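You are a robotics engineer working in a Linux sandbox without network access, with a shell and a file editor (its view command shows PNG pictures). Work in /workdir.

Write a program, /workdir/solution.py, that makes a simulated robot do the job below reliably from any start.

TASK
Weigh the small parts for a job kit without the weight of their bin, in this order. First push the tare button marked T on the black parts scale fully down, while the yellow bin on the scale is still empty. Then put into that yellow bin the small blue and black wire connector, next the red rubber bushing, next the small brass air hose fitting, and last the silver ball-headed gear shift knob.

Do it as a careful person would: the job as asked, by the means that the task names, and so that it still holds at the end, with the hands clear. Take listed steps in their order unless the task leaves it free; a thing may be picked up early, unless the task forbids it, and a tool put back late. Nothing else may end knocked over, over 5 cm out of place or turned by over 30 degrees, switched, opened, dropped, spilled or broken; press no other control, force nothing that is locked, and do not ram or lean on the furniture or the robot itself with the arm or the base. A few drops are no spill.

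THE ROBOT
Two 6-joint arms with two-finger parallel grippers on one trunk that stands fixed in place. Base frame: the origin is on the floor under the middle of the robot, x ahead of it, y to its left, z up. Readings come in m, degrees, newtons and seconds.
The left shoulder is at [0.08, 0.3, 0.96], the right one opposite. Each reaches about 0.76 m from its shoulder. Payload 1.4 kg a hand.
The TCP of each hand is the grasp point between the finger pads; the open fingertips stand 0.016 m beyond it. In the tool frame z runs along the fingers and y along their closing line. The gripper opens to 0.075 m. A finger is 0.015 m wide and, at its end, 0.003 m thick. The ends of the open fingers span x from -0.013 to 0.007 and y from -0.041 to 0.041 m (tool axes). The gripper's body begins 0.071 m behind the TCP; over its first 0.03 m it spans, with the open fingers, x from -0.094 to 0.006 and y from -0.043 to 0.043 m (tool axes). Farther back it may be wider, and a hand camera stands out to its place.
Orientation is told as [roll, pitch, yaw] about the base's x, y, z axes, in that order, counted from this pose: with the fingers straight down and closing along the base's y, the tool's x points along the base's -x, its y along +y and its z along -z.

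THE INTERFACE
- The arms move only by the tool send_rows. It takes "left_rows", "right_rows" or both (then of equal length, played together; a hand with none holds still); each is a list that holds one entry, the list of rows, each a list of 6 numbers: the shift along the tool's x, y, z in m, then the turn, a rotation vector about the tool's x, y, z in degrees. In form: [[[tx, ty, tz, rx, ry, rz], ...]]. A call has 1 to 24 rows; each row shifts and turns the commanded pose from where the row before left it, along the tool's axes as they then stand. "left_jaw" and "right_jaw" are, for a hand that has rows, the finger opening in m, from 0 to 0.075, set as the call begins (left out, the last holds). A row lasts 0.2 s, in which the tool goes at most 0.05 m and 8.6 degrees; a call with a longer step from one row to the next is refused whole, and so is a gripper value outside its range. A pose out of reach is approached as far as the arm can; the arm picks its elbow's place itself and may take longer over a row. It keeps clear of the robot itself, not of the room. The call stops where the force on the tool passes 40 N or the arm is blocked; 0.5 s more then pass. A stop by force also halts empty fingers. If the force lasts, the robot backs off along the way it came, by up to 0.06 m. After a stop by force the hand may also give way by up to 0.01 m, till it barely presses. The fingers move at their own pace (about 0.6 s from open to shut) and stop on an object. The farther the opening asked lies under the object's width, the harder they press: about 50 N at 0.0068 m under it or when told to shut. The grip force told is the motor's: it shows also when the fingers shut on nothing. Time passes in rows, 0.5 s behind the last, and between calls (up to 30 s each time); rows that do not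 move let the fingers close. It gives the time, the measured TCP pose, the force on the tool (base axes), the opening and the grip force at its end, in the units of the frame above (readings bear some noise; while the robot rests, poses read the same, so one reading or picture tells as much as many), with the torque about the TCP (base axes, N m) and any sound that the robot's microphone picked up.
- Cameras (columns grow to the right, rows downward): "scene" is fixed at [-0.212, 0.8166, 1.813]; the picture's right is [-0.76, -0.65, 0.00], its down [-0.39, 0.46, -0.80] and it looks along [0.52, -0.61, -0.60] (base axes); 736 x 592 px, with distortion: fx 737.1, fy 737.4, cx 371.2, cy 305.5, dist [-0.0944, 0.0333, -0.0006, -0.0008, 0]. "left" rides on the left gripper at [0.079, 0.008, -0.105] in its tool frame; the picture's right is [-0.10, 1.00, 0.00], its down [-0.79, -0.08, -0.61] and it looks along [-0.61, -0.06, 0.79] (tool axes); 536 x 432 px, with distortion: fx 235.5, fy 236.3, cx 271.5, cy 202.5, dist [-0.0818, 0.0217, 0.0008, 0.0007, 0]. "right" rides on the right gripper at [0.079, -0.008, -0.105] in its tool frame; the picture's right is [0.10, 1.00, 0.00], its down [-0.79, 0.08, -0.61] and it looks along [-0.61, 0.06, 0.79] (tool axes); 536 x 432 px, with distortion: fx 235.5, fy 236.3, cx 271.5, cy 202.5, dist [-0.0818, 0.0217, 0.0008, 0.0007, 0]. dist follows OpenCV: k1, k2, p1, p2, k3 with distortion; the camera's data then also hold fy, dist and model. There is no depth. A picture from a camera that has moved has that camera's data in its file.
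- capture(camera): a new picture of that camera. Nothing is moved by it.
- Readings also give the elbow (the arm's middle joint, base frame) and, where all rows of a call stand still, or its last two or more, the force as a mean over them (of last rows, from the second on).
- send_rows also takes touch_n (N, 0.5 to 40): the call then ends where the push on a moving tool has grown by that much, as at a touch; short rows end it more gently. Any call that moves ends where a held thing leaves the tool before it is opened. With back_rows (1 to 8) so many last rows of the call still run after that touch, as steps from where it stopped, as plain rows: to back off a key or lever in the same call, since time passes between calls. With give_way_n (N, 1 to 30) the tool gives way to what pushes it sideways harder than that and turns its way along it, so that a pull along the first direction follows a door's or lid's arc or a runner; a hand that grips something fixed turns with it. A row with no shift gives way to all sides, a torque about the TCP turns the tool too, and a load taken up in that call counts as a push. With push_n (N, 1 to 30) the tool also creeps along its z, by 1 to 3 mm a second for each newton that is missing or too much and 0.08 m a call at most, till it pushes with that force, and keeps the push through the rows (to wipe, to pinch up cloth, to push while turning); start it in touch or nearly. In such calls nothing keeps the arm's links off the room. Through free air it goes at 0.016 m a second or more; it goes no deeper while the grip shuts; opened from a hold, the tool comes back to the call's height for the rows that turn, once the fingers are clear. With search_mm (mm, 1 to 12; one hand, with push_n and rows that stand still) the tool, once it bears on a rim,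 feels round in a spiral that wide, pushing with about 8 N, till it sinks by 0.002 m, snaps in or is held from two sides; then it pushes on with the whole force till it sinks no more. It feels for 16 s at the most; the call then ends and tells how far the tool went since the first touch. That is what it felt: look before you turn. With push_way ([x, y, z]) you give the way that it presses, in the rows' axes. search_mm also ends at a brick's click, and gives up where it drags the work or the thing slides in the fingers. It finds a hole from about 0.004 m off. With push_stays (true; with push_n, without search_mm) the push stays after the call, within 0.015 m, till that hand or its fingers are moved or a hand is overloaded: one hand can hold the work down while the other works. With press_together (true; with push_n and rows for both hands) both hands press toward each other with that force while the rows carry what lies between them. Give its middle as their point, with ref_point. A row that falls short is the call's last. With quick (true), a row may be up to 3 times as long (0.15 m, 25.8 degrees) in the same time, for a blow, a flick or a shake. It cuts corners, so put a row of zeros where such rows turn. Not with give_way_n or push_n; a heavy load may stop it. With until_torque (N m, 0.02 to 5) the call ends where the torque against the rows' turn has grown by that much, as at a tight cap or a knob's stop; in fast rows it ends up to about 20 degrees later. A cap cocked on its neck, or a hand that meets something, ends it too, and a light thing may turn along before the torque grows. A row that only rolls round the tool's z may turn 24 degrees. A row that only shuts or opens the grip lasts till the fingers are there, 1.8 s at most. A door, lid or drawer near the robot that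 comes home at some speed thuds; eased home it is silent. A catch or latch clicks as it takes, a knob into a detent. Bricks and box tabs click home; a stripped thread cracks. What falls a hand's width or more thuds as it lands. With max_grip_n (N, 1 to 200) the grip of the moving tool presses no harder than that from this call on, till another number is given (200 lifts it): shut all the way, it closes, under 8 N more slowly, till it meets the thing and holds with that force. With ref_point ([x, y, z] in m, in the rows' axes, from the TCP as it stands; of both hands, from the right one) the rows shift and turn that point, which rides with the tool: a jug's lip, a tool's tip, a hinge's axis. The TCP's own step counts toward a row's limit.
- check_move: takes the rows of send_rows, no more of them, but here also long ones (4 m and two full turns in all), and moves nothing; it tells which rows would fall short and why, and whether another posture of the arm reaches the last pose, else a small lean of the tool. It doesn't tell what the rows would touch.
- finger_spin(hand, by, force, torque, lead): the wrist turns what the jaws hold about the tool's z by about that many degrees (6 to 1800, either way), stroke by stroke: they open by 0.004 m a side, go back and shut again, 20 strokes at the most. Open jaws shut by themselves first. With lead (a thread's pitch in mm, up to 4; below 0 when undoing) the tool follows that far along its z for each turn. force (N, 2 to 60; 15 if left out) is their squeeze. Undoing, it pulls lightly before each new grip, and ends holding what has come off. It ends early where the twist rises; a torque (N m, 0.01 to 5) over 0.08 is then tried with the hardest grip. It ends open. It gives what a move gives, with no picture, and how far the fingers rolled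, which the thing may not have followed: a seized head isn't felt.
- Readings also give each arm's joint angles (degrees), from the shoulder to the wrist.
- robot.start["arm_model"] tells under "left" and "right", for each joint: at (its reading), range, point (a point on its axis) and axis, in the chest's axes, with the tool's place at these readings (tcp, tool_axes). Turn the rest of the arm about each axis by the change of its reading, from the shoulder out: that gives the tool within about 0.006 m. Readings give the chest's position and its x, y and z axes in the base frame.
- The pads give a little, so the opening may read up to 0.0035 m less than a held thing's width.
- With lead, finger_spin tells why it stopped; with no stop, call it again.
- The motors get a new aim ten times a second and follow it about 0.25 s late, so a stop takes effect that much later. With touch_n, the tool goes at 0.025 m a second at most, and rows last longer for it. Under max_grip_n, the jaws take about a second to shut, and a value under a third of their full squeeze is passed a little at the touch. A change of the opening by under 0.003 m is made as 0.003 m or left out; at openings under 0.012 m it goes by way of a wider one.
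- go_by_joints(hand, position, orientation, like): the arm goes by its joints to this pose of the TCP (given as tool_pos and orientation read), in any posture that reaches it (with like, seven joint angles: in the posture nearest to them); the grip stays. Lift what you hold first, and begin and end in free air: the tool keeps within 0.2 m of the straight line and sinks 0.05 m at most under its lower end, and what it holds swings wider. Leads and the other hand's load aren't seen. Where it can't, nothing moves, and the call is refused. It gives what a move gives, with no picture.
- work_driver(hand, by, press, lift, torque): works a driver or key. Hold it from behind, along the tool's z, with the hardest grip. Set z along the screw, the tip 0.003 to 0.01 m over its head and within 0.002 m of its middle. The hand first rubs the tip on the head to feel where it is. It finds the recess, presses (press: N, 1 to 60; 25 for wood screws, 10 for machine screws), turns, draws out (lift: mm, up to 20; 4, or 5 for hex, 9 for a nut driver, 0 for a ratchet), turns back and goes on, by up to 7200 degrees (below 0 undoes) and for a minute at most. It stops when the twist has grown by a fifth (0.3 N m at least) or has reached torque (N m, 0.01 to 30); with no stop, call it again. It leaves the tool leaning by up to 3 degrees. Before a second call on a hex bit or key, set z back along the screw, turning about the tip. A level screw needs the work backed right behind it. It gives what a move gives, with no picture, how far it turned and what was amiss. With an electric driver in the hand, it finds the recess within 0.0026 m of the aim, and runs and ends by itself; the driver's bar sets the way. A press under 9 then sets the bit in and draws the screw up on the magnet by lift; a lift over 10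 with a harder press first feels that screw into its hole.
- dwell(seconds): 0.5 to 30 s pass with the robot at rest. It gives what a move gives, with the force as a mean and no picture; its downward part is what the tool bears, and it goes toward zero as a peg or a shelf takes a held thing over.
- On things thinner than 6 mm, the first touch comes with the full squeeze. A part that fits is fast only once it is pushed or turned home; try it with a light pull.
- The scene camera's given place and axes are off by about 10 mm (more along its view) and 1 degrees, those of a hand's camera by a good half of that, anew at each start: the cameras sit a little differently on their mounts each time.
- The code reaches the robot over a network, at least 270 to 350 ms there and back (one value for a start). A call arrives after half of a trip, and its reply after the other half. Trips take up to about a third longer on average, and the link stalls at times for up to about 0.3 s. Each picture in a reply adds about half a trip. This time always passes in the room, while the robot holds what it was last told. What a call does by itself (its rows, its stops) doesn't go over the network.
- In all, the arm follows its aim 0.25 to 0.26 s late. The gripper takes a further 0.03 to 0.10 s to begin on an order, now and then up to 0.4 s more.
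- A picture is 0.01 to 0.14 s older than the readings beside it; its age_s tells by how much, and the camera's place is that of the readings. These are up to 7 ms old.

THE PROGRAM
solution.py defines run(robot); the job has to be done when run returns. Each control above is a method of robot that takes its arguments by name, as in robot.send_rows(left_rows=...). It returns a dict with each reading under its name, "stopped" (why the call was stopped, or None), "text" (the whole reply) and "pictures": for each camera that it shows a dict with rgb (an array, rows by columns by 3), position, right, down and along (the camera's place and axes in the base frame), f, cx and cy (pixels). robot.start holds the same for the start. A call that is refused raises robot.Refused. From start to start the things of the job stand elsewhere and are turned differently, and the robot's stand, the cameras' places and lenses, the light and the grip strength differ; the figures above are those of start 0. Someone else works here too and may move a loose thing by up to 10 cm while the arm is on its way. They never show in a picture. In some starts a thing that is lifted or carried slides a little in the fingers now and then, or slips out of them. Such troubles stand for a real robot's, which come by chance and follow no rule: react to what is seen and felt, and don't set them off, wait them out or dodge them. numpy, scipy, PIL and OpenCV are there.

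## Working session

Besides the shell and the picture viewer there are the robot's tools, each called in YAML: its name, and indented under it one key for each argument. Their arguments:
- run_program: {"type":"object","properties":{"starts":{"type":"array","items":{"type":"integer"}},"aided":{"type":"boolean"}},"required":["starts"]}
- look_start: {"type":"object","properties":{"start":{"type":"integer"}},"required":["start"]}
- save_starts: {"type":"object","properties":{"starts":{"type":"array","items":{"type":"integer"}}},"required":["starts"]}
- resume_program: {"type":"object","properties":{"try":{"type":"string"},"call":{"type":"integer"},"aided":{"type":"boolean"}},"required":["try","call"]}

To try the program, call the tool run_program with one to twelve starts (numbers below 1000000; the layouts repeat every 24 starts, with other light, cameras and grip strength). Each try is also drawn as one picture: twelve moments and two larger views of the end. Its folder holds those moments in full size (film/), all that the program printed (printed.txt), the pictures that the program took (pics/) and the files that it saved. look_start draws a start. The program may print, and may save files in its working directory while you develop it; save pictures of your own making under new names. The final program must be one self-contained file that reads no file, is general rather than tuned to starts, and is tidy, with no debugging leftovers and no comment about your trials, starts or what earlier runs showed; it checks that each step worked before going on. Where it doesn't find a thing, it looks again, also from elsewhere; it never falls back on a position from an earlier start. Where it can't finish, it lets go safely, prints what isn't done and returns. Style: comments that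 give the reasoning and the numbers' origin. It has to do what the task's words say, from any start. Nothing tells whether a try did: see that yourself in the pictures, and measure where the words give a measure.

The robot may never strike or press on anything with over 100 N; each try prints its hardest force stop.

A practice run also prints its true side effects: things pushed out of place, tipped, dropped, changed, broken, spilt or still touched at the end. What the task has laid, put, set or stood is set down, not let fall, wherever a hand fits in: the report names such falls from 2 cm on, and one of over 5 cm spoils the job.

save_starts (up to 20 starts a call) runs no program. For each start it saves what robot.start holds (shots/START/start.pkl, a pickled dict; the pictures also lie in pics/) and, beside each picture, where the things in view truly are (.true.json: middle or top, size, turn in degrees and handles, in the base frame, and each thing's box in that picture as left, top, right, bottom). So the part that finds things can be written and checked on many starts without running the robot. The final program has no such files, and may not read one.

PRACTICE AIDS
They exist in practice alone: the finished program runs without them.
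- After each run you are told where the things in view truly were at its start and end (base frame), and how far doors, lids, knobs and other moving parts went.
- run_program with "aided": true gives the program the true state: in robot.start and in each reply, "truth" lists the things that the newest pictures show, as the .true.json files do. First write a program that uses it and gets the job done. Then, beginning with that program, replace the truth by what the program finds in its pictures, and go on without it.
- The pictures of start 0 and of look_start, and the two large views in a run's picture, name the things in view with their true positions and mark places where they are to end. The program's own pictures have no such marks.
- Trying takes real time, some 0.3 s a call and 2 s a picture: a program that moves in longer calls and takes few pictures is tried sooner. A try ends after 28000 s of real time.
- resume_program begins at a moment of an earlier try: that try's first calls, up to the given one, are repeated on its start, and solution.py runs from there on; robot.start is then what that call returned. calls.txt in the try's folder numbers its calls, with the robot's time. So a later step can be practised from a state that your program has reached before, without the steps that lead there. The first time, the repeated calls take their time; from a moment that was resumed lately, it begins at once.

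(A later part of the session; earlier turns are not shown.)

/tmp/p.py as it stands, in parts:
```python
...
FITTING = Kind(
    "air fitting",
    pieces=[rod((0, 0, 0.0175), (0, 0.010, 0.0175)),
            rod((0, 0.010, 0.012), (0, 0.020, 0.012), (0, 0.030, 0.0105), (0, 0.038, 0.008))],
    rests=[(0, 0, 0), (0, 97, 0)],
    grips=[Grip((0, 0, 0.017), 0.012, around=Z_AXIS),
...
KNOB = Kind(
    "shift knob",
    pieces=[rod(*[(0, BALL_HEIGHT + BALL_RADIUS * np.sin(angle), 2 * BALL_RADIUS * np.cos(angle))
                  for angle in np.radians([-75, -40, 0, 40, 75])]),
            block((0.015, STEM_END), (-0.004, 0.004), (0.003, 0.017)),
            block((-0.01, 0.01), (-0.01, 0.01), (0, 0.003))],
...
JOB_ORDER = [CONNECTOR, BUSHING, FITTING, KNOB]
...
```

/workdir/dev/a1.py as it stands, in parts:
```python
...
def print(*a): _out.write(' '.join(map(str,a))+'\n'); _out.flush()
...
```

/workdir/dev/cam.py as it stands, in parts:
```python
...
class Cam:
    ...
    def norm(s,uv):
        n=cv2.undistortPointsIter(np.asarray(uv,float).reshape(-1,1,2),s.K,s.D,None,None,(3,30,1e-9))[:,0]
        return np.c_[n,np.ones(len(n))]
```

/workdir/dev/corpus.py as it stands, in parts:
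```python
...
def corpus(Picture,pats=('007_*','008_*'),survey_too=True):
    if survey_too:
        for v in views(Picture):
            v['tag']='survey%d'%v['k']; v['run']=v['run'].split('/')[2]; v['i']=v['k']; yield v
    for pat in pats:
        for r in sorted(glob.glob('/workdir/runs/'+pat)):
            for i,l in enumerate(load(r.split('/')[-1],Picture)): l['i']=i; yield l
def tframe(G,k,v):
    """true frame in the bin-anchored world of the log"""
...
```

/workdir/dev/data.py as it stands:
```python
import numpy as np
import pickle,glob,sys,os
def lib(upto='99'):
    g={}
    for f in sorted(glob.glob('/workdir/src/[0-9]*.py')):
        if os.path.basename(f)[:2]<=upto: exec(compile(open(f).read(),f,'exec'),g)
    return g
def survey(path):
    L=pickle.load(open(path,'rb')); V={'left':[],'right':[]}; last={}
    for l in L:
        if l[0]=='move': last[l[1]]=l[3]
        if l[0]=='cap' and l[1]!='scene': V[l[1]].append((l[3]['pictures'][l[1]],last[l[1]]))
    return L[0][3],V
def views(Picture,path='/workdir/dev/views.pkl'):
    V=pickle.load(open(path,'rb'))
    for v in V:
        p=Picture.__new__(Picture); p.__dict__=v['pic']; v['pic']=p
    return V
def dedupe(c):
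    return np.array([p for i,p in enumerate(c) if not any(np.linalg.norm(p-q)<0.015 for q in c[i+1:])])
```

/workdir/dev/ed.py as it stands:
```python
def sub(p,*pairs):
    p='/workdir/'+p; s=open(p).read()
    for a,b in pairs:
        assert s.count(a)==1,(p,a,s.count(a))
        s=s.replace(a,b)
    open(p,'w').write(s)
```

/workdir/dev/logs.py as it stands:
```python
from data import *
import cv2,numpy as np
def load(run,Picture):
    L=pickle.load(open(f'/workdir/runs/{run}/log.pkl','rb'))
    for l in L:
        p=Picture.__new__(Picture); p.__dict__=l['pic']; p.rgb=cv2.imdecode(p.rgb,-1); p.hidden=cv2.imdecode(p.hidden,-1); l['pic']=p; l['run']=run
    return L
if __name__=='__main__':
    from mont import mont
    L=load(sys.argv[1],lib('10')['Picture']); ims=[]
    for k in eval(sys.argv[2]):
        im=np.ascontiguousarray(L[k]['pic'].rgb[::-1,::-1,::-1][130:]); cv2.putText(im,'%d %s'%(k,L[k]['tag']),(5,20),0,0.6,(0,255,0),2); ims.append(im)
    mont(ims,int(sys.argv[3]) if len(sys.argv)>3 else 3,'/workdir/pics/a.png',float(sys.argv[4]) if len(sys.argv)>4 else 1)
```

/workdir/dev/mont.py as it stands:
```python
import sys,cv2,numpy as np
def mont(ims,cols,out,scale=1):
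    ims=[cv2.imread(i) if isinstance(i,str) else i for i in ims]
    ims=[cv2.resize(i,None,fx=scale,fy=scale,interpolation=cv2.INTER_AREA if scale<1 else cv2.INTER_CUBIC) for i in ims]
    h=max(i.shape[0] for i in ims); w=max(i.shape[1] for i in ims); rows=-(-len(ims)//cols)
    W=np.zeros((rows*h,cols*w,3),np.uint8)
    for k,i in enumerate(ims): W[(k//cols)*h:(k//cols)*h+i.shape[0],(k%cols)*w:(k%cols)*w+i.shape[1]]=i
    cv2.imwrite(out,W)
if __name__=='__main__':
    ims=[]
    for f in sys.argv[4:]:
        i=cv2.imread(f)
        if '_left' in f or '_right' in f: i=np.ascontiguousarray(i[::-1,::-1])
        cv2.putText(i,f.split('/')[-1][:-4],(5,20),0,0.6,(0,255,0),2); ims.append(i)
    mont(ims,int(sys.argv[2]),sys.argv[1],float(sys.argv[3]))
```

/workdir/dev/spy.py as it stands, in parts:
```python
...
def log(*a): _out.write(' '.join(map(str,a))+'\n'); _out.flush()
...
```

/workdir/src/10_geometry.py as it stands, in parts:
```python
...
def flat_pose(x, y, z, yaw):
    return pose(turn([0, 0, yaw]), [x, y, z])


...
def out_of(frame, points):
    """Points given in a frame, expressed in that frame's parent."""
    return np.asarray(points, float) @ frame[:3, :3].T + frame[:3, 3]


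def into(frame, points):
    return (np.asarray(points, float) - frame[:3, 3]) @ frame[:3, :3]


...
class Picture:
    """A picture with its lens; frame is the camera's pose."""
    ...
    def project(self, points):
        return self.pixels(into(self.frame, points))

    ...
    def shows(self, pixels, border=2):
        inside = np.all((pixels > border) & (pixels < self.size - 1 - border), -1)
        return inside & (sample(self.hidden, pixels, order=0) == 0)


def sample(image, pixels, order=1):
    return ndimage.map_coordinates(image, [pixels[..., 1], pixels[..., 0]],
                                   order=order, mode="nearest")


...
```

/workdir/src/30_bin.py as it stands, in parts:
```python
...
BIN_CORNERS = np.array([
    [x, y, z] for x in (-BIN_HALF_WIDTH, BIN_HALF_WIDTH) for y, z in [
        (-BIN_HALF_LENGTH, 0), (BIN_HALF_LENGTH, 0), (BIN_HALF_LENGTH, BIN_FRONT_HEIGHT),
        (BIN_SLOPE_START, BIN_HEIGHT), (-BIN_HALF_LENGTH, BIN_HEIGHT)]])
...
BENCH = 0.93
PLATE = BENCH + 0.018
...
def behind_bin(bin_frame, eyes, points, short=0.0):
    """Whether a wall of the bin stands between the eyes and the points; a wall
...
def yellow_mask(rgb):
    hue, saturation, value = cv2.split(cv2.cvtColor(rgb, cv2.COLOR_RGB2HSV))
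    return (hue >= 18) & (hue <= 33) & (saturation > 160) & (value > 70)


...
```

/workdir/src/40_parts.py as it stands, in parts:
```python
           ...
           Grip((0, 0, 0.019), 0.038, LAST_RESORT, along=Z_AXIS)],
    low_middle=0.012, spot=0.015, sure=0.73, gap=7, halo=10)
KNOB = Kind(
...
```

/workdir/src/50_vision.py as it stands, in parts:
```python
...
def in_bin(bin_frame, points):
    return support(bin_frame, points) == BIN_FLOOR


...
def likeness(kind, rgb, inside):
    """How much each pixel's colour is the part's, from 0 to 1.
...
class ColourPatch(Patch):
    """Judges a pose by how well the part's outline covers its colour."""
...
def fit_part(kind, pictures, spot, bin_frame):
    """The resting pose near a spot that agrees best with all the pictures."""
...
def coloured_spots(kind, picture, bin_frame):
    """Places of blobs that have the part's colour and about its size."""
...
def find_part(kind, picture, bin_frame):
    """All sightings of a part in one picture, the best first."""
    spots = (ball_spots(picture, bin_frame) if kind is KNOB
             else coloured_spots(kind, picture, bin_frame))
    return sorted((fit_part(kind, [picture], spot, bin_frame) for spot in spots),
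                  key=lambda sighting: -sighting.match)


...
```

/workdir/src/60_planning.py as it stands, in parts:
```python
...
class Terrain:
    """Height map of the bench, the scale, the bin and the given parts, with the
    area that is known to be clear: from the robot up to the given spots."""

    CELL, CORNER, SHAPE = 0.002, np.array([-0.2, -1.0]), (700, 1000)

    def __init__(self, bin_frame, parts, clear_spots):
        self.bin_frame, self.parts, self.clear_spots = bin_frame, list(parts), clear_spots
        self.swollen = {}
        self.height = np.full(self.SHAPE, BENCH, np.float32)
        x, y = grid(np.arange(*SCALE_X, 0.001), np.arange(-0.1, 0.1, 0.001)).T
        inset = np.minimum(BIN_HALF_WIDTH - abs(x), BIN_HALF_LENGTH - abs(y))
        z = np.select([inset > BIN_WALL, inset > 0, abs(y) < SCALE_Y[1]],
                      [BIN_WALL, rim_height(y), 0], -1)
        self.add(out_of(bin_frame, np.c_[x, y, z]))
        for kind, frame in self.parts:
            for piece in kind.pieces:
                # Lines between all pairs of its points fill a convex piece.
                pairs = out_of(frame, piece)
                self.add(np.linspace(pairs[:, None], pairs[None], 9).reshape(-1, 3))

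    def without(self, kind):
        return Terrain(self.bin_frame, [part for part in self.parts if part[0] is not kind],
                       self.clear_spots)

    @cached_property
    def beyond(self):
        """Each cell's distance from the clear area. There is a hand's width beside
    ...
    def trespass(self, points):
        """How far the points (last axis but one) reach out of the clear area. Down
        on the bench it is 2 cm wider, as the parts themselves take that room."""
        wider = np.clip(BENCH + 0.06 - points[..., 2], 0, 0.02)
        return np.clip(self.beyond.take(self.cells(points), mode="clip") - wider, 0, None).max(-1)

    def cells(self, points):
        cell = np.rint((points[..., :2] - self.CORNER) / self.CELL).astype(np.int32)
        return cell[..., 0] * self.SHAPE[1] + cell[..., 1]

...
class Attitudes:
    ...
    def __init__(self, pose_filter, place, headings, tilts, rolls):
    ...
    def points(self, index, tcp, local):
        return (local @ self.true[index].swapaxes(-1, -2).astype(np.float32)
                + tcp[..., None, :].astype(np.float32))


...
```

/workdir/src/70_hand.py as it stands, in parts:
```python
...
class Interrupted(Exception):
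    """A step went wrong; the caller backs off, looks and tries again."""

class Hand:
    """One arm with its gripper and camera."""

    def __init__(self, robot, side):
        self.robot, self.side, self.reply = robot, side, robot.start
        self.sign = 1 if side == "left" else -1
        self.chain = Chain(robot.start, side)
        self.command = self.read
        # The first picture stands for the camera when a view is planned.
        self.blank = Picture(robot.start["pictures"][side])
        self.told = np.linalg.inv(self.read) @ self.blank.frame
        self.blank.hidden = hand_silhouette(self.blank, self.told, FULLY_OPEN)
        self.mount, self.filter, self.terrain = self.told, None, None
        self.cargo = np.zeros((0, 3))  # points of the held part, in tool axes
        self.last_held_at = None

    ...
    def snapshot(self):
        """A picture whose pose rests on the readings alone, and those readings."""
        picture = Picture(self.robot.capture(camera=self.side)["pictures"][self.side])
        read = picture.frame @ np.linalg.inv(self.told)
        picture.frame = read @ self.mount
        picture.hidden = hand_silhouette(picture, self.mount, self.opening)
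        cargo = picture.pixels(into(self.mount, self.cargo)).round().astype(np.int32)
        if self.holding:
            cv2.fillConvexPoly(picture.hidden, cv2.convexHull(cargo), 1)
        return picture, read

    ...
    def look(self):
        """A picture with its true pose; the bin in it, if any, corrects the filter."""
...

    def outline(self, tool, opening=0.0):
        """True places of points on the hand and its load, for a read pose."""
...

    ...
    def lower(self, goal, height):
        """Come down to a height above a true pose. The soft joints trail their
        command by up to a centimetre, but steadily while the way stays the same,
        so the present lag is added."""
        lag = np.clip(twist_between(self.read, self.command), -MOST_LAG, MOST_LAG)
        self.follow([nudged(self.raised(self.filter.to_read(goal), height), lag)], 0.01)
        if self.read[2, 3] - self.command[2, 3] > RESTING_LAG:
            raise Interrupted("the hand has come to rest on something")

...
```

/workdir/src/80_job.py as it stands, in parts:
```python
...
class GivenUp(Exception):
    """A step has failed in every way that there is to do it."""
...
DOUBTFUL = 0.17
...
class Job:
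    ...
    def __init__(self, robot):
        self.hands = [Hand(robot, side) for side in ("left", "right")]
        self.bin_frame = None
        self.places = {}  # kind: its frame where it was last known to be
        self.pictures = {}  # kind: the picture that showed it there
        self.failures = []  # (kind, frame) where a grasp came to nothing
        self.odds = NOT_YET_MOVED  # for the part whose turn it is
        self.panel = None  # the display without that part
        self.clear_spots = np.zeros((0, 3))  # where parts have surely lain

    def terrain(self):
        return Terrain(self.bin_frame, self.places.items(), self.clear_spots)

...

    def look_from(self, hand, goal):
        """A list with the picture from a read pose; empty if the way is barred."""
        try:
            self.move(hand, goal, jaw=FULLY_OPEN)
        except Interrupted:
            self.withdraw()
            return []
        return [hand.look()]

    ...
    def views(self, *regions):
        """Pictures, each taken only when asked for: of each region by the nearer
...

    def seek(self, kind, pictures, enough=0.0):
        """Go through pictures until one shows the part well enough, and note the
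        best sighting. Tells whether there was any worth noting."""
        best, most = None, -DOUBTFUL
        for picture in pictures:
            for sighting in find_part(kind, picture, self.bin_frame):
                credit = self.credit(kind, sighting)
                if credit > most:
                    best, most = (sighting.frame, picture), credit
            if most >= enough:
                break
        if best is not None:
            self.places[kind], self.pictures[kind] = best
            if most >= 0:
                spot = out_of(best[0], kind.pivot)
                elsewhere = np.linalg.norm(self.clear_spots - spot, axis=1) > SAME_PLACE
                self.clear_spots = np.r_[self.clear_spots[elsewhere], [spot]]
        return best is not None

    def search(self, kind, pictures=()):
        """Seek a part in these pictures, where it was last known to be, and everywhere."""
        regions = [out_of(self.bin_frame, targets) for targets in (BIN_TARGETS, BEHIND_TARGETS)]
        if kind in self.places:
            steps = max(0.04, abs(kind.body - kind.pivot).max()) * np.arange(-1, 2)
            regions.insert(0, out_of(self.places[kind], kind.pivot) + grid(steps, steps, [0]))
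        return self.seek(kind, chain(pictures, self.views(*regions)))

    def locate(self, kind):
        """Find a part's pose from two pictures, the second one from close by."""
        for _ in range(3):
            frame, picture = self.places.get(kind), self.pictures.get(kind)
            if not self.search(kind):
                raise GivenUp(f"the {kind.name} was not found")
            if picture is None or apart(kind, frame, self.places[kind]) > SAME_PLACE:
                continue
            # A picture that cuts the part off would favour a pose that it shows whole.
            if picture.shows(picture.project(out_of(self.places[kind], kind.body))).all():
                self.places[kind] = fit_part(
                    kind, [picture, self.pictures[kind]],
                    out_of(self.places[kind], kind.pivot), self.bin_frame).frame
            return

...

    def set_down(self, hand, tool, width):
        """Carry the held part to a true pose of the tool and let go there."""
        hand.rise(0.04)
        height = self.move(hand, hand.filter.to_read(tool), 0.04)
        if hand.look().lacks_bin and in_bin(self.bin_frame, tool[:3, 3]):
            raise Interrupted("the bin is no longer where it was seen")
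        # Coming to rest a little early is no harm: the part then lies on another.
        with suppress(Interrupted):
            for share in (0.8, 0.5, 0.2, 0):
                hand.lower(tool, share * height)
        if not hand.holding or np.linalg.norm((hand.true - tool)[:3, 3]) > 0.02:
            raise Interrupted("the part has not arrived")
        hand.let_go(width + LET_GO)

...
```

View /workdir/pics/b.png

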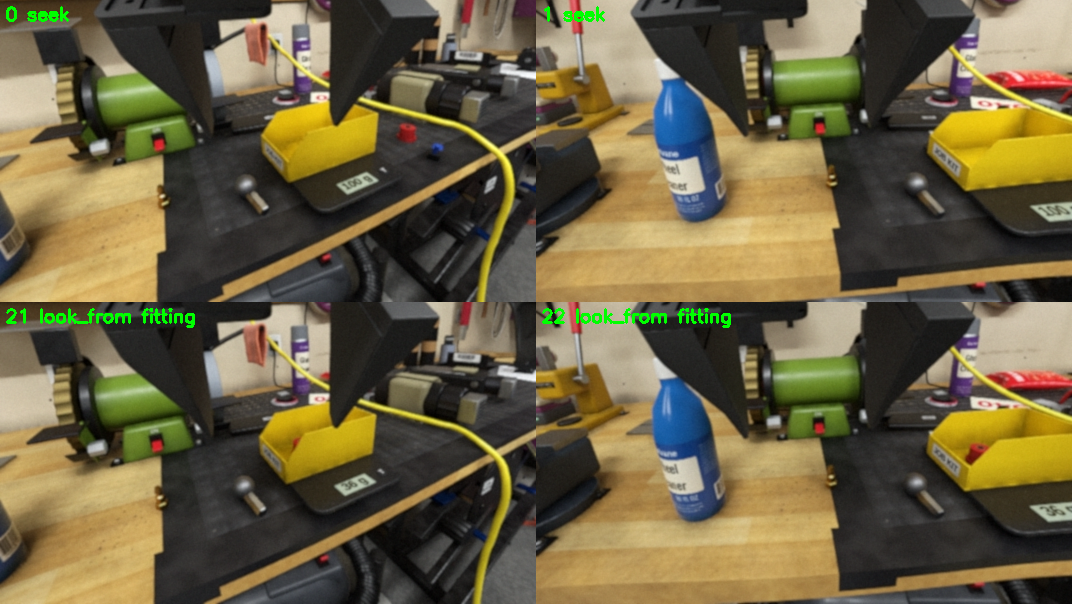

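View /workdir/pics/a.png

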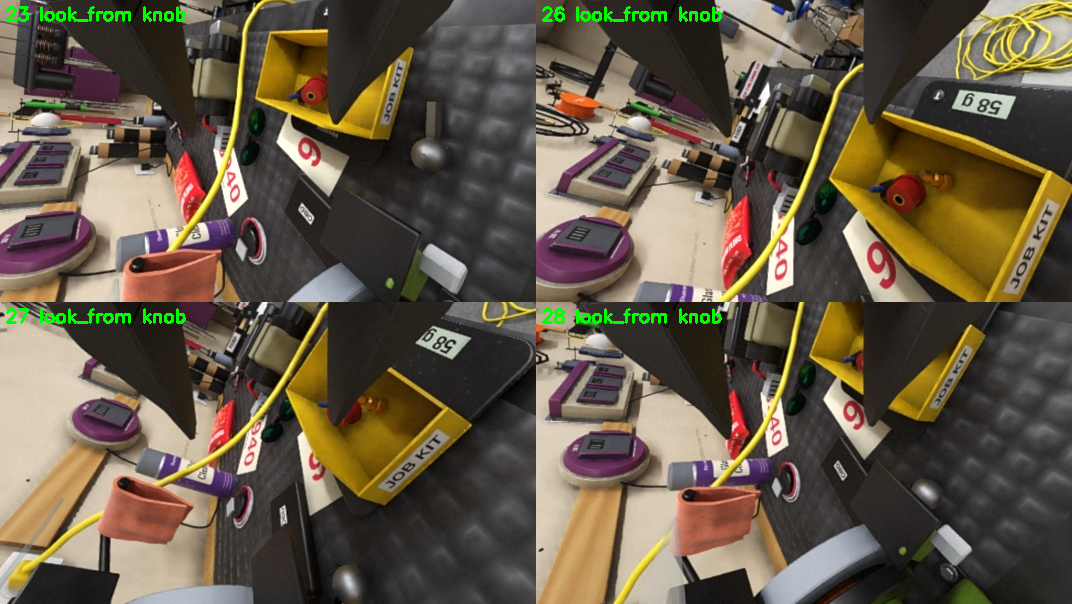

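```bash
cd /workdir/dev; cat corpus.py; cat t3.py; cat > f1.py <<'EOF'
from data import *; globals().update(lib('70'))
from logs import load
L=load('023_start566308',Picture); tiles=[]
for k in (0,1,21,22):
    e=L[k]; p=e['pic']; B=e['bin']; spot=out_of(B,[.005,.273,.001])
    sp=coloured_spots(FITTING,p,B); print(k,[(into(B,s)*1000).round() for s in sp], [round(s.match,2) for s in find_part(FITTING,p,B)], 'at truth %.2f'%fit_part(FITTING,[p],spot,B).match)
    P=ColourPatch(FITTING,p,spot,B); like=likeness(FITTING,P.rgb,False)
    g=lambda a: np.dstack([(a*255).astype(np.uint8)]*3)
    tiles.append(np.vstack([P.rgb[...,::-1],g(like),g(P.evidence)]))
cv2.imwrite('/workdir/pics/a.png',cv2.resize(np.hstack(tiles),None,fx=2.5,fy=2.5,interpolation=cv2.INTER_NEAREST))
EOF
python f1.py
```

```text
from logs import *
NAMES={'wire connector':'wire connector','rubber bushing':'sway bar bushing','air fitting':'air fitting','shift knob':'shift knob'}
def corpus(Picture,pats=('007_*','008_*'),survey_too=True):
    if survey_too:
        for v in views(Picture):
            v['tag']='survey%d'%v['k']; v['run']=v['run'].split('/')[2]; v['i']=v['k']; yield v
    for pat in pats:
        for r in sorted(glob.glob('/workdir/runs/'+pat)):
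            for i,l in enumerate(load(r.split('/')[-1],Picture)): l['i']=i; yield l
def tframe(G,k,v):
    """true frame in the bin-anchored world of the log"""
    t=v['truth'].get(NAMES[k.name])
    if t is None: return None,None
    F=G['flat_pose'](*t['centre'][:2],t['foot_top_z'][0],np.radians(t['yaw']))
    if k.name=='shift knob': F=G['shifted'](F,-0.02*F[:3,0])
    b=v['truth']['parts bin']; TB=G['flat_pose'](*b['centre'][:2],G['PLATE'],np.radians(b['yaw']-180))
    return v['bin']@np.linalg.inv(TB)@F,t
from corpus import *; G=lib('50'); globals().update(G)
from collections import defaultdict
import time
from mont import mont
k=JOB_ORDER[int(sys.argv[1])]; S=defaultdict(list); bad=[]; t0=time.time(); n=0
def crop(pic,o,txt,h=.05):
    d=unit(o-pic.frame[:3,3]); ex=unit(np.cross(d,UP)); ey=np.cross(d,ex); xs=np.linspace(-h,h,130)
    im=cv2.remap(pic.rgb[:,:,::-1].copy(),pic.project(o+xs[None,:,None]*ex+xs[:,None,None]*ey).astype(np.float32),None,cv2.INTER_LINEAR)
    for j,t in enumerate(txt): cv2.putText(im,t,(2,10+12*j),0,0.36,(0,255,0),1)
    return im
for v in corpus(Picture,eval(sys.argv[2]) if len(sys.argv)>2 else ('007_*','008_*'),len(sys.argv)<3):
    pic=v['pic']; B=v['bin']; tag=v['tag'].split()[0]
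    if tag not in('lookout','park','hover','inspect','survey0','survey1','survey6','search'): continue
    F,t=tframe(G,k,v)
    if F is None: continue
    if tag=='hover' and not v['tag'].endswith(k.name): continue
    c=out_of(F,k.middle) if t['tilt']<5 else out_of(v['bin']@np.linalg.inv(flat_pose(*v['truth']['parts bin']['centre'][:2],PLATE,0)),t['centre'])
    pts=out_of(F,k.body); vis=(pic.shows(pic.project(pts))&~behind_bin(B,pic.frame[:3,3],pts)).mean()>0.9 and np.linalg.norm(c-pic.frame[:3,3])<0.4
    r=[aim_at(k,pic,F,B)] if tag=='hover' else find_part(k,pic,B); n+=1
    err=[np.linalg.norm((out_of(s.frame,k.middle)-c)[:3 if tag=='hover' else 2]) for s in r]; key='bin' if in_bin(B,c) else 'hover' if tag=='hover' else 'bench'; name='%s %s%d'%(v['run'][-7:].replace('start',''),v['side'][0],v['i'])
    for s,e in zip(r,err):
        if e>0.045:
            S['false'].append([s.match])
            if s.match>float(os.environ.get('F',.62)): bad.append(crop(pic,out_of(s.frame,k.middle),[name,'FALSE %.2f'%s.match]))
    if vis:
        good=[(s.match,e,s) for s,e in zip(r,err) if e<=0.045]
        if not good: S[key].append([0,np.nan,np.nan]); bad.append(crop(pic,c,[name,'MISS'])); continue
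        m,e,s=max(good,key=lambda g:g[0]); a=np.degrees(np.arccos(np.clip(s.frame[:3,0]@F[:3,0] if k in(CONNECTOR,KNOB) else s.frame[2,2],-1,1))) if t['tilt']<5 else 0
        S[key].append([m,e*1000,a])
        if m<float(os.environ.get('M',.55)) or e>0.007 or a>20: bad.append(crop(pic,c,[name,'%.2f %dmm %dd'%(m,e*1000,a)]))
for key,a in S.items():
    a=np.array(a); print(key,len(a),'match',np.percentile(a[:,0],[0,5,50,95,100]).round(2),*(['mm',np.nanpercentile(a[:,1],[50,90,100]).round(1),'deg',np.nanpercentile(a[:,2],[50,90,100]).round()] if key!='false' else []))
print('s/pic',round((time.time()-t0)/n,2),'bad',len(bad))
if bad: mont(bad[:48],12,'../pics/bad%s.png'%sys.argv[1])
0 [array([ -2., 276.,  -6.]), array([ 33., 278.,  -6.])] [np.float64(0.47), np.float64(0.46)] at truth 0.47
1 [array([ -2., 278.,  -6.]), array([ 31., 271.,  -6.])] [np.float64(0.5), np.float64(0.48)] at truth 0.50
21 [array([ -1., 276.,  -6.]), array([ 33., 278.,  -6.]), array([33., 22., 15.])] [np.float64(0.63), np.float64(0.49), np.float64(0.48)] at truth 0.49
22 [array([ -2., 278.,  -6.]), array([ 32., 272.,  -6.]), array([19., 22., 15.])] [np.float64(0.51), np.float64(0.49), np.float64(0.25)] at truth 0.50
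```

View /workdir/pics/a.png

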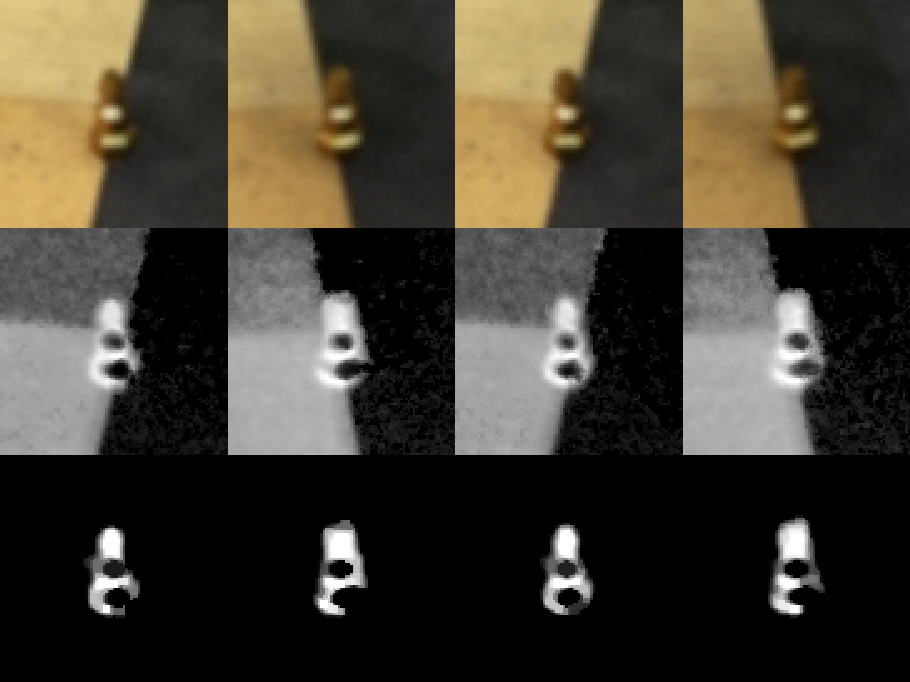

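```bash
cd /workdir/dev; cat > f2.py <<'EOF'
# evaluate a detector on all logged pictures: f2.py KINDINDEX 'python statements for variant' ...
from corpus import *; G=lib('50'); globals().update(G)
from collections import defaultdict
k=JOB_ORDER[int(sys.argv[1])]; word=k.name.split()[1]
cache=f'/tmp/corp_{word}.pkl'
if not os.path.exists(cache):
    C=[]
    for v in corpus(Picture,('011_*','012_*','014_*','015_*','016_*','022_*','023_*'),False):
        tag=v['tag'].split()+['']
        if not((tag[0]=='seek' and tag[1]=='' and v['side']==('left' if k in(FITTING,KNOB) else 'right')) or (tag[0]=='look_from' and tag[1]==word)): continue
        F,t=tframe(G,k,v)
        if F is None: continue
        b=v['truth']['parts bin']; c=out_of(v['bin']@np.linalg.inv(flat_pose(*b['centre'][:2],PLATE,np.radians(b['yaw']-180))),t['centre'])
        p=v['pic']; pts=out_of(F,k.body); vis=(p.shows(p.project(pts))&~behind_bin(v['bin'],p.frame[:3,3],pts)).mean()>0.9 and np.linalg.norm(c-p.frame[:3,3])<0.42
        d=dict(p.__dict__); d['rgb']=cv2.imencode('.png',p.rgb)[1]; d['hidden']=cv2.imencode('.png',p.hidden)[1]
        C.append((v['run'][4:].replace('start','')+'/%d'%v['i'],tag[0],d,v['bin'],c,vis))
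    pickle.dump(C,open(cache,'wb'))
C=pickle.load(open(cache,'rb'))
for variant in sys.argv[2:]:
    exec(variant,G); S=defaultdict(list)
    for name,tag,d,B,c,vis in C:
        p=Picture.__new__(Picture); p.__dict__=dict(d); p.rgb=cv2.imdecode(d['rgb'],-1); p.hidden=cv2.imdecode(d['hidden'],-1)
        r=G['find_part'](k,p,B); good=[]
        for s in r:
            m=out_of(s.frame,k.middle); e=np.linalg.norm((m-c)[:2])
            if e<0.045: good.append((s.match,e*1000,name))
            else: S['false bin' if in_bin(B,m) else 'false'].append((s.match,0,name+str((into(B,m)[:2]*1000).round().astype(int))))
        if vis: S['bin' if in_bin(B,c) else tag].append(max(good,default=(0,np.nan,name)))
    print('==',variant)
    for key,a in sorted(S.items()):
        m=np.array([x[0] for x in a]); a.sort(reverse=key.startswith('false'))
        print('%-9s'%key,len(a),np.percentile(m,[5,25,50,75,95]).round(2),'' if key.startswith('false') else 'mm %s'%np.nanpercentile([x[1] for x in a],[50,90,100]).round(1),' '.join('%s:%.2f'%(x[2],x[0]) for x in a[:4]))
EOF
(timeout 560 python f2.py 2 'FITTING.gap=7' 'FITTING.gap=11' > /tmp/o1 2>&1 &) ; sleep 100; timeout 460 python f2.py 2 'FITTING.gap=15' > /tmp/o2 2>&1; sleep 60; cat /tmp/o1 /tmp/o2
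```

```text
== FITTING.gap=7
bin       52 [0.6  0.76 0.81 0.84 0.89] mm [ 1.5  6.4 33.7] 77/22:0.00 62/24:0.47 73/23:0.52 113/24:0.67
false     130 [0.07 0.22 0.31 0.44 0.53]  89/18[ 56 147]:0.70 65/18[ 59 147]:0.66 74/26[-41 -95]:0.61 50/22[ -34 -103]:0.57
false bin 117 [0.12 0.23 0.34 0.48 0.57]  113/24[ 32 -12]:0.76 64/25[-33 -33]:0.75 31/22[-33  62]:0.64 566308/21[44 13]:0.63
look_from 54 [0.64 0.79 0.83 0.87 0.9 ] mm [ 1.9  4.  12.7] 62/18:0.43 566308/21:0.49 566308/22:0.51 82/18:0.71
seek      95 [0.47 0.69 0.76 0.82 0.86] mm [ 2.1  3.4 12.3] 62/0:0.00 62/1:0.00 33/1:0.42 75/1:0.46
== FITTING.gap=11
bin       52 [0.6  0.75 0.8  0.84 0.89] mm [ 1.5  3.1 33.7] 77/22:0.00 62/24:0.52 73/23:0.54 113/24:0.64
false     127 [0.07 0.24 0.32 0.44 0.54]  89/18[ 55 151]:0.70 65/18[ 59 147]:0.66 74/26[-41 -94]:0.62 50/22[ -35 -102]:0.57
false bin 118 [0.13 0.25 0.39 0.5  0.57]  113/24[ 32 -12]:0.76 64/25[-33 -32]:0.75 566308/21[44 14]:0.69 31/22[-33  62]:0.64
look_from 54 [0.66 0.79 0.83 0.87 0.9 ] mm [ 1.9  4.1 12.6] 62/18:0.52 566308/22:0.63 566308/21:0.63 82/18:0.67
seek      95 [0.6  0.75 0.8  0.83 0.87] mm [ 2.1  3.6 12.3] 62/0:0.00 62/1:0.00 33/1:0.57 40/0:0.58
== FITTING.gap=15
bin       52 [0.58 0.72 0.8  0.84 0.89] mm [ 1.6  6.3 34.4] 77/22:0.00 62/24:0.52 73/23:0.53 31/22:0.63
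false     128 [0.08 0.25 0.33 0.45 0.54]  89/18[ 56 147]:0.70 65/18[ 59 147]:0.66 74/26[-41 -94]:0.62 394116/22[-41 -95]:0.59
false bin 122 [0.15 0.27 0.39 0.5  0.63]  113/24[ 32 -12]:0.76 64/25[-33 -32]:0.74 566308/21[44 14]:0.69 64/21[36 10]:0.68
look_from 54 [0.66 0.79 0.84 0.87 0.9 ] mm [ 1.9  4.1 11.6] 62/18:0.55 82/18:0.64 566308/22:0.66 566308/21:0.66
seek      95 [0.64 0.77 0.81 0.83 0.87] mm [ 2.   3.6 12.3] 62/0:0.00 62/1:0.00 33/1:0.60 40/0:0.60
```

```bash
cd /workdir/dev; cat > f3.py <<'EOF'
from corpus import *; G=lib('50'); globals().update(G)
k=JOB_ORDER[int(sys.argv[1])]; C={c[0]:c for c in pickle.load(open(f'/tmp/corp_{k.name.split()[1]}.pkl','rb'))}; exec(sys.argv[2],G); tiles=[]
for n in sys.argv[3:]:
    name,tag,d,B,c,vis=C[n]; p=Picture.__new__(Picture); p.__dict__=dict(d); p.rgb=cv2.imdecode(d['rgb'],-1); p.hidden=cv2.imdecode(d['hidden'],-1)
    P=ColourPatch(k,p,c,B); like=likeness(k,P.rgb,in_bin(B,c)); g=lambda a: np.dstack([(a*255).astype(np.uint8)]*3)
    hsv=cv2.cvtColor(P.rgb.astype(np.float32),cv2.COLOR_RGB2HSV)
    print(n,'at truth %.2f'%fit_part(k,[p],c,B).match,'part',np.median(hsv[36:55,42:49].reshape(-1,3),0).round(2),'ground',np.median(hsv.reshape(-1,3),0).round(2))
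    tiles.append(np.vstack([P.rgb[...,::-1],g(like),g(P.evidence)]))
cv2.imwrite('/workdir/pics/a.png',cv2.resize(np.hstack(tiles),None,fx=1.5,fy=1.5))
EOF
python f3.py 2 'FITTING.gap=13' 62/0 62/1 62/18 33/1 40/0 82/18 77/22 62/24 73/23; grep -A12 "LOCATE air" ../runs/016_start62/out.txt | cut -c1-120
```

```text
62/0 at truth 0.60 part [43.78  0.65 83.  ] ground [1.8e+02 1.2e-01 4.5e+01]
62/1 at truth 0.51 part [43.45  0.65 67.  ] ground [2.0e+02 1.3e-01 4.7e+01]
62/18 at truth 0.54 part [44.21  0.65 86.  ] ground [1.9e+02 1.3e-01 5.1e+01]
33/1 at truth 0.58 part [ 34.74   0.66 147.  ] ground [ 42.6    0.47 208.  ]
40/0 at truth 0.59 part [ 34.95   0.61 156.  ] ground [ 43.17   0.36 147.  ]
82/18 at truth 0.65 part [ 35.89   0.71 173.  ] ground [30.    0.22 77.  ]
77/22 at truth 0.55 part [ 37.56   0.9  153.  ] ground [ 49.25   0.85 156.  ]
62/24 at truth 0.51 part [ 38.43   0.9  111.  ] ground [ 49.91   0.88 114.  ]
73/23 at truth 0.41 part [ 38.29   0.9  167.  ] ground [ 49.76   0.86 177.  ]
LOCATE air fitting clock 162.3
   look 18 left look_from fitting 
   look 19 right look_from fitting 
     fitting match 0.67 credit -0.06 [-9, 242, -10] yaw -107 tilt 97
   look 20 right look_from fitting 
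     fitting match 0.57 credit 0.01 [-12, 241, -10] yaw -91 tilt 97
  seek air fitting [-12, 241, -10] yaw -91 tilt 97 pic 20 truth [-12, 231, 1] yaw 147 tilt 0
  located [-13, 233, 1] yaw -74 tilt 0 truth [-12, 231, 1] yaw 147 tilt 0
  plan price 4.8 w11 open35 left h-2 t48 r0 room53 cpu 10
   look 21 left grip fitting 
   aim 0.71 [1, -1, 2]
   look 22 left grip fitting 
   aim 0.65 [0, 0, 1]
```

View /workdir/pics/a.png

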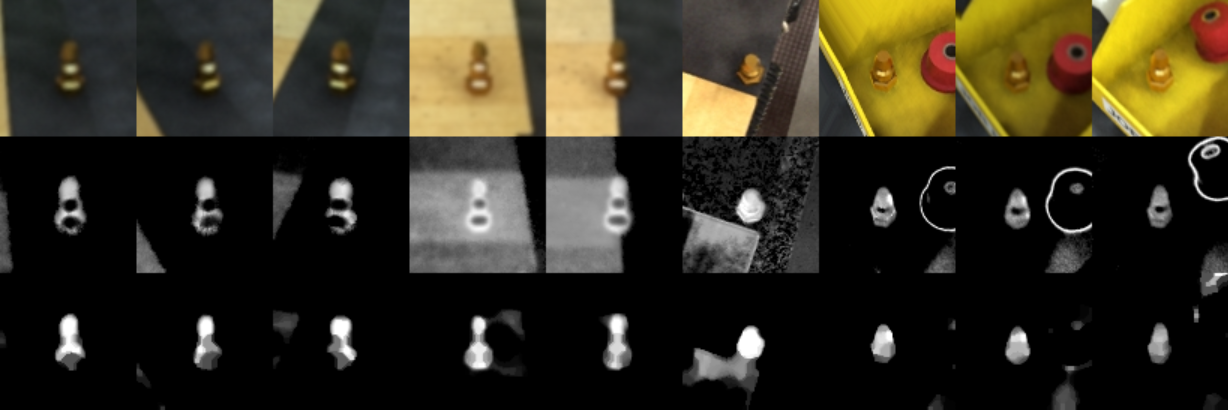

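```bash
cd /workdir/dev; cat > f4.py <<'EOF'
from corpus import *; G=lib('50'); globals().update(G)
np.set_printoptions(precision=2,suppress=True,linewidth=200)
C=pickle.load(open('/tmp/corp_fitting.pkl','rb')); rows=[]
def lg(c): c=np.log(c+1.0); return [c[0]-c[1],c[2]-c[1]]
for name,tag,d,B,c,vis in C:
    if tag!='seek' or not vis: continue
    p=Picture.__new__(Picture); p.__dict__=dict(d); p.rgb=cv2.imdecode(d['rgb'],-1); p.hidden=cv2.imdecode(d['hidden'],-1)
    s=fit_part(FITTING,[p],c,B)
    if s.frame[2,2]<.9: continue
    px=p.project(out_of(s.frame,np.c_[np.zeros((8,2)),np.linspace(.024,.034,8)])); part=np.array([sample(p.rgb[...,i].astype(float),px).mean() for i in range(3)])
    rgb=p.rgb.astype(float); fing=np.median(rgb[cv2.erode(p.hidden,np.ones((15,15),np.uint8))>0],0); fing=rgb[(cv2.erode(p.hidden,np.ones((15,15),np.uint8))>0)&(rgb.max(2)<90)].mean(0)
    binc=np.median(rgb[cv2.erode(yellow_mask(p.rgb).astype(np.uint8),np.ones((9,9),np.uint8))>0],0)
    sat=np.ptp(rgb,axis=2)/(rgb.max(2)+1); grey=rgb[(sat<.3)&(rgb.max(2)>30)&(rgb.max(2)<240)]; g=np.exp(np.median(np.log(grey+1)-np.log(grey[:,1:2]+1),0))*100
    rows.append(lg(part)+lg(fing)+lg(binc)+lg(g))
    if name.split('/')[0] in('62','566308','33','82'): print(name,np.array(rows[-1]),part)
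R=np.array(rows); print(len(R),'mean',R.mean(0),'\nstd',R.std(0),'\nmin',R.min(0),'\nmax',R.max(0))
for n,j in (('finger',2),('bin',4),('grey',6)): print(n,'resid',(R[:,:2]-R[:,j:j+2]).std(0),'bin resid',(R[:,4:6]-R[:,j:j+2]).std(0))
EOF
python f4.py
```

```text
33/0 [ 0.38 -1.02  0.03 -0.06  0.14 -2.1   0.02 -0.06] [127.21  86.25  30.47]
33/1 [ 0.36 -0.99  0.02 -0.07  0.13 -1.97  0.02 -0.09] [124.84  87.1   31.62]
62/1 [ 0.29 -0.85 -0.07  0.    0.11 -2.05 -0.03 -0.05] [83.46 62.34 26.07]
82/0 [ 0.39 -1.13  0.1  -0.11  0.19 -2.19  0.07 -0.1 ] [109.23  73.41  22.96]
82/1 [ 0.38 -1.14  0.08 -0.1   0.2  -2.07  0.08 -0.1 ] [130.78  89.18  27.8 ]
566308/0 [ 0.38 -1.05  0.04 -0.03  0.19 -2.22  0.04 -0.06] [109.35  74.25  25.44]
90 mean [ 0.38 -1.1   0.03 -0.06  0.17 -2.15  0.03 -0.07] 
std [0.05 0.16 0.04 0.04 0.03 0.15 0.03 0.04] 
min [ 0.27 -1.59 -0.07 -0.15  0.09 -2.65 -0.05 -0.16] 
max [ 0.52 -0.79  0.12  0.03  0.24 -1.76  0.1   0.03]
finger resid [0.04 0.15] bin resid [0.02 0.13]
bin resid [0.04 0.13] bin resid [0. 0.]
grey resid [0.04 0.15] bin resid [0.02 0.13]
```

```bash
cd /workdir/dev; cat > f5.py <<'EOF'
from corpus import *; G=lib('50'); globals().update(G)
np.set_printoptions(precision=3,suppress=True,linewidth=200)
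def lg(c): c=np.log(c+1.0); return [c[0]-c[1],c[2]-c[1]]
def grey(rgb):
    rgb=rgb.astype(float); sat=np.ptp(rgb,axis=2)/(rgb.max(2)+1); g=np.log(rgb[(sat<.3)&(rgb.max(2)>30)&(rgb.max(2)<240)]+1); return list(np.median(g-g[:,1:2],0)[[0,2]])
rows=[]
for pat in ('014_*','015_*','016_*','022_*','023_*'):
  for r in sorted(glob.glob('/workdir/runs/'+pat)):
    L=load(r.split('/')[-1],Picture)
    for side,k in (('left',0),('right',2)):
        p=L[k]['pic']; assert L[k]['side']==side; m=cv2.erode(p.hidden,np.ones((15,15),np.uint8))>0
        fs=sorted(glob.glob(r+f'/pics/*_{side}.png')); st,cal=(cv2.imread(f)[...,::-1].astype(float) for f in fs[:2]); rgb=p.rgb.astype(float)
        binc=np.median(rgb[cv2.erode(yellow_mask(p.rgb).astype(np.uint8),np.ones((9,9),np.uint8))>0],0)
        rows.append([lg(binc)[0]]+grey(rgb)+lg(np.median(st[m],0))+lg(st[m].mean(0))+lg(cal[m].mean(0))+grey(st)+grey(cal)+lg(rgb[m].mean(0)))
R=np.array(rows); print(len(R),R.std(0)[:3])
for j,n in enumerate(['start finger med','start finger mean','cal finger mean','start grey','cal grey','lookout finger']):
    X=R[:,3+2*j:5+2*j]; print(n,'mean',X.mean(0),'resid bin %.3f'%(R[:,0]-X[:,0]).std(),'grey',(R[:,1:3]-X).std(0),'max',abs(R[:,1:3]-X-(R[:,1:3]-X).mean(0)).max(0))
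print('lookout grey',R[:,1:3].mean(0),'resid bin %.3f'%(R[:,0]-R[:,1]).std())
EOF
python f5.py
```

```text
84 [0.038 0.034 0.033]
start finger med mean [-0.02  -0.047] resid bin 0.029 grey [0.018 0.025] max [0.047 0.066]
start finger mean mean [ 0.052 -0.16 ] resid bin 0.020 grey [0.013 0.047] max [0.038 0.194]
cal finger mean mean [ 0.052 -0.102] resid bin 0.018 grey [0.015 0.013] max [0.037 0.046]
start grey mean [-0.002 -0.033] resid bin 0.021 grey [0.008 0.013] max [0.017 0.036]
cal grey mean [ 0.047 -0.116] resid bin 0.019 grey [0.009 0.013] max [0.033 0.035]
lookout finger mean [ 0.071 -0.113] resid bin 0.022 grey [0.01  0.017] max [0.029 0.064]
lookout grey [ 0.027 -0.053] resid bin 0.018
```

```bash
cd /workdir/dev; python - <<'EOF'
from ed import sub
sub('src/10_geometry.py',
('''def sample(image, pixels, order=1):
''','''def white_balance(rgb):
    """The matrix that takes out a camera's colour cast, found from the nearly grey
    pixels of a picture of the floor. Colours below are given for a light in which
    that grey lacks 3 % of blue."""
    pixels = rgb.reshape(-1, 3) + 1.0
    peak = pixels.max(1)
    grey = pixels[(pixels.min(1) > 0.7 * peak) & (peak > 30) & (peak < 240)]
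    return np.diag([1, 1, 0.97] / np.median(grey / grey[:, 1:2], 0))


def sample(image, pixels, order=1):
'''))
sub('src/40_parts.py',("sure=0.73, gap=7,","sure=0.73, gap=13,"))
sub('src/70_hand.py',
('''class Hand:
''','''class Blocked(Interrupted):
    """The hand has come to rest on something on its way down."""


class Hand:
'''),
('''        self.mount, self.filter, self.terrain = self.told, None, None
''','''        self.balance = white_balance(self.blank.rgb)
        self.mount, self.filter, self.terrain = self.told, None, None
'''),
('''        read = picture.frame @ np.linalg.inv(self.told)
''','''        picture.rgb = cv2.transform(picture.rgb, self.balance)
        read = picture.frame @ np.linalg.inv(self.told)
'''),
('''raise Interrupted("the hand has come to rest on something")''','''raise Blocked("the hand has come to rest on something")'''))
sub('src/60_planning.py',
('''13, 0))
''','''13, 0))
# A ledge that has stopped the hand is taken to leave room up to here.
UNDER_LEDGE = BENCH + 0.08
'''),
('''    area that is known to be clear: from the robot up to the given spots."""''',
 '''    area that is known to be clear: from the robot up to the given spots, and
    short of the ledges, each given by the x and y of its near edge."""'''),
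('''    def __init__(self, bin_frame, parts, clear_spots):
        self.bin_frame, self.parts, self.clear_spots = bin_frame, list(parts), clear_spots
        self.swollen = {}
''','''    def __init__(self, bin_frame, parts, clear_spots, ledges):
        self.bin_frame, self.parts = bin_frame, list(parts)
        self.clear_spots, self.ledges, self.swollen = clear_spots, ledges, {}
'''),
('''                       self.clear_spots)
''','''                       self.clear_spots, self.ledges)
'''),
('''        wider = np.clip(BENCH + 0.06 - points[..., 2], 0, 0.02)
        return np.clip(self.beyond.take(self.cells(points), mode="clip") - wider, 0, None).max(-1)
''','''        x, y, z = np.moveaxis(points, -1, 0)
        out = self.beyond.take(self.cells(points), mode="clip") - np.clip(BENCH + 0.06 - z, 0, 0.02)
        for edge, middle in self.ledges:
            out = np.maximum(out, (x - edge) * (z > UNDER_LEDGE) * (abs(y - middle) < 0.1))
        return np.clip(out, 0, None).max(-1)
'''))
sub('src/80_job.py',
('''  # where parts have surely lain
''','''  # where parts have surely lain
        self.ledges = []  # where something has been felt to overhang
'''),
("self.places.items(), self.clear_spots)","self.places.items(), self.clear_spots, self.ledges)"),
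('''    def seek(self, kind, pictures, enough=0.0):
''','''    def seek(self, kind, pictures, enough=0.0, doubt=DOUBTFUL):
'''),
("        best, most = None, -DOUBTFUL\n","        best, most = None, -doubt\n"),
("    def search(self, kind, pictures=()):\n","    def search(self, kind, pictures=(), doubt=DOUBTFUL):\n"),
("chain(pictures, self.views(*regions)))","chain(pictures, self.views(*regions)), doubt=doubt)"),
('''            if not self.search(kind):
                raise GivenUp(f"the {kind.name} was not found")
''','''            # Failing all else, even a faint likeness is worth a closer look.
            if not (self.search(kind) or self.search(kind, doubt=2 * DOUBTFUL)):
                raise GivenUp(f"the {kind.name} was not found")
'''),
('''    def set_down(self, hand, tool, width):
''','''    def note_ledge(self, hand):
        """If the hand has been stopped farther out than the bin, something overhangs
        there; how far is not known, so the next try stays 18 mm short of this one."""
        x, y, z = hand.outline(hand.read).T
        front = np.where(z > UNDER_LEDGE, x, 0).argmax()
        if x[front] - 0.018 > out_of(self.bin_frame, BIN_CORNERS)[:, 0].max():
            self.ledges.append((x[front] - 0.018, y[front]))

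    def set_down(self, hand, tool, width):
'''),
('''            except Interrupted:
                failed.append(grasp)
''','''            except Interrupted as trouble:
                failed.append(grasp)
                if isinstance(trouble, Blocked):
                    self.note_ledge(hand)
'''))
s=open('f2.py').read()
s=s.replace("C.append((v['run'][4:]","d['wb']=white_balance(cv2.imread(f\"../runs/{v['run']}/pics/000_{v['side']}.png\")[...,::-1]) if v['run']<'024' else np.eye(3)\n        C.append((v['run'][4:]")
s=s.replace("        r=G['find_part']","        if G.get('WB'): p.rgb=cv2.transform(p.rgb,d['wb'])\n        r=G['find_part']")
open('f2.py','w').write(s)
EOF
awk 'length>100' ../src/*.py; rm /tmp/corp_*
(python f2.py 2 'WB=1' > /tmp/o1 2>&1; python f2.py 1 'WB=0' 'WB=1' >> /tmp/o1 2>&1 ) & python f2.py 0 'WB=0' 'WB=1' > /tmp/o2 2>&1; wait; cat /tmp/o1 /tmp/o2
```

```text
== WB=1
bin       52 [0.66 0.76 0.81 0.84 0.87] mm [ 1.4  4.8 33.4] 390235/23:0.64 180471/22:0.65 31/22:0.66 113/24:0.66
false     75 [0.13 0.29 0.42 0.48 0.56]  65/18[ 59 147]:0.68 59/24[ -36 -102]:0.59 74/26[-41 -95]:0.59 89/22[ -32 -101]:0.57
false bin 103 [0.15 0.25 0.35 0.46 0.56]  113/24[ 32 -12]:0.79 566308/21[44 13]:0.69 394116/18[ 39 -17]:0.59 31/22[-33  62]:0.59
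look_from 54 [0.66 0.79 0.84 0.87 0.89] mm [2.  3.9 5.3] 82/18:0.64 88/18:0.65 566308/21:0.65 566308/22:0.66
seek      95 [0.68 0.76 0.81 0.83 0.86] mm [ 1.9  3.2 12.1] 33/1:0.55 40/0:0.60 75/1:0.62 566308/0:0.63
== WB=0
bin       54 [0.79 0.82 0.82 0.85 0.87] mm [1.3 3.3 6.4] 25/17:0.61 36/17:0.77 49/17:0.77 57/21:0.80
false     179 [0.08 0.17 0.29 0.41 0.66]  390235/14[107 -55]:0.74 48/13[107 -53]:0.71 404160/13[107 -52]:0.71 62/17[106 -43]:0.70
look_from 60 [0.94 0.95 0.95 0.96 0.96] mm [1.2 3.  3.9] 73/13:0.89 180471/13:0.93 43/13:0.94 52/16:0.94
seek      76 [0.9  0.93 0.94 0.94 0.95] mm [1.2 2.2 3.2] 180471/2:0.85 73/2:0.89 63/2:0.89 43/2:0.90
== WB=1
bin       54 [0.79 0.81 0.82 0.85 0.87] mm [1.3 3.9 6.3] 25/17:0.50 36/17:0.77 49/17:0.78 57/21:0.80
false     180 [0.07 0.17 0.31 0.45 0.67]  390235/14[108 -53]:0.72 62/17[107 -43]:0.72 404160/13[107 -52]:0.71 89/13[107 -54]:0.71
look_from 60 [0.94 0.95 0.96 0.96 0.96] mm [1.2 3.1 4.1] 73/13:0.93 180471/13:0.93 49/13:0.94 52/16:0.94
seek      76 [0.92 0.94 0.94 0.94 0.95] mm [1.2 1.9 3. ] 180471/2:0.86 63/2:0.90 180471/3:0.91 63/3:0.91
== WB=0
bin       55 [0.59 0.66 0.7  0.72 0.76] mm [ 1.6  2.6 24.2] 50/12:0.53 29/13:0.56 53/13:0.57 56/12:0.60
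false     24 [0.39 0.41 0.45 0.48 0.56]  89/12[-45 494]:0.59 60/12[-23 432]:0.57 48007/12[-25 432]:0.52 113/12[-46 463]:0.50
look_from 57 [0.8  0.83 0.85 0.87 0.88] mm [1.2 2.4 3.3] 73/8:0.73 587177/8:0.78 113/8:0.79 25/8:0.80
seek      106 [0.75 0.78 0.82 0.86 0.87] mm [1.4 2.8 3.8] 26/3:0.72 394116/3:0.73 74/3:0.73 80/3:0.74
== WB=1
bin       55 [0.59 0.66 0.7  0.72 0.76] mm [ 1.6  2.6 23.3] 50/12:0.53 29/13:0.56 53/13:0.57 56/12:0.60
false     25 [0.36 0.44 0.47 0.49 0.53]  89/12[-47 466]:0.55 74/16[-46 458]:0.53 60/12[-23 432]:0.51 836070/12[-38 508]:0.51
look_from 57 [0.8  0.83 0.85 0.87 0.88] mm [1.2 2.4 3.2] 73/8:0.73 587177/8:0.78 113/8:0.79 25/8:0.80
seek      106 [0.75 0.79 0.82 0.86 0.88] mm [1.4 2.7 4.4] 26/3:0.72 394116/3:0.73 74/3:0.74 80/3:0.74
```

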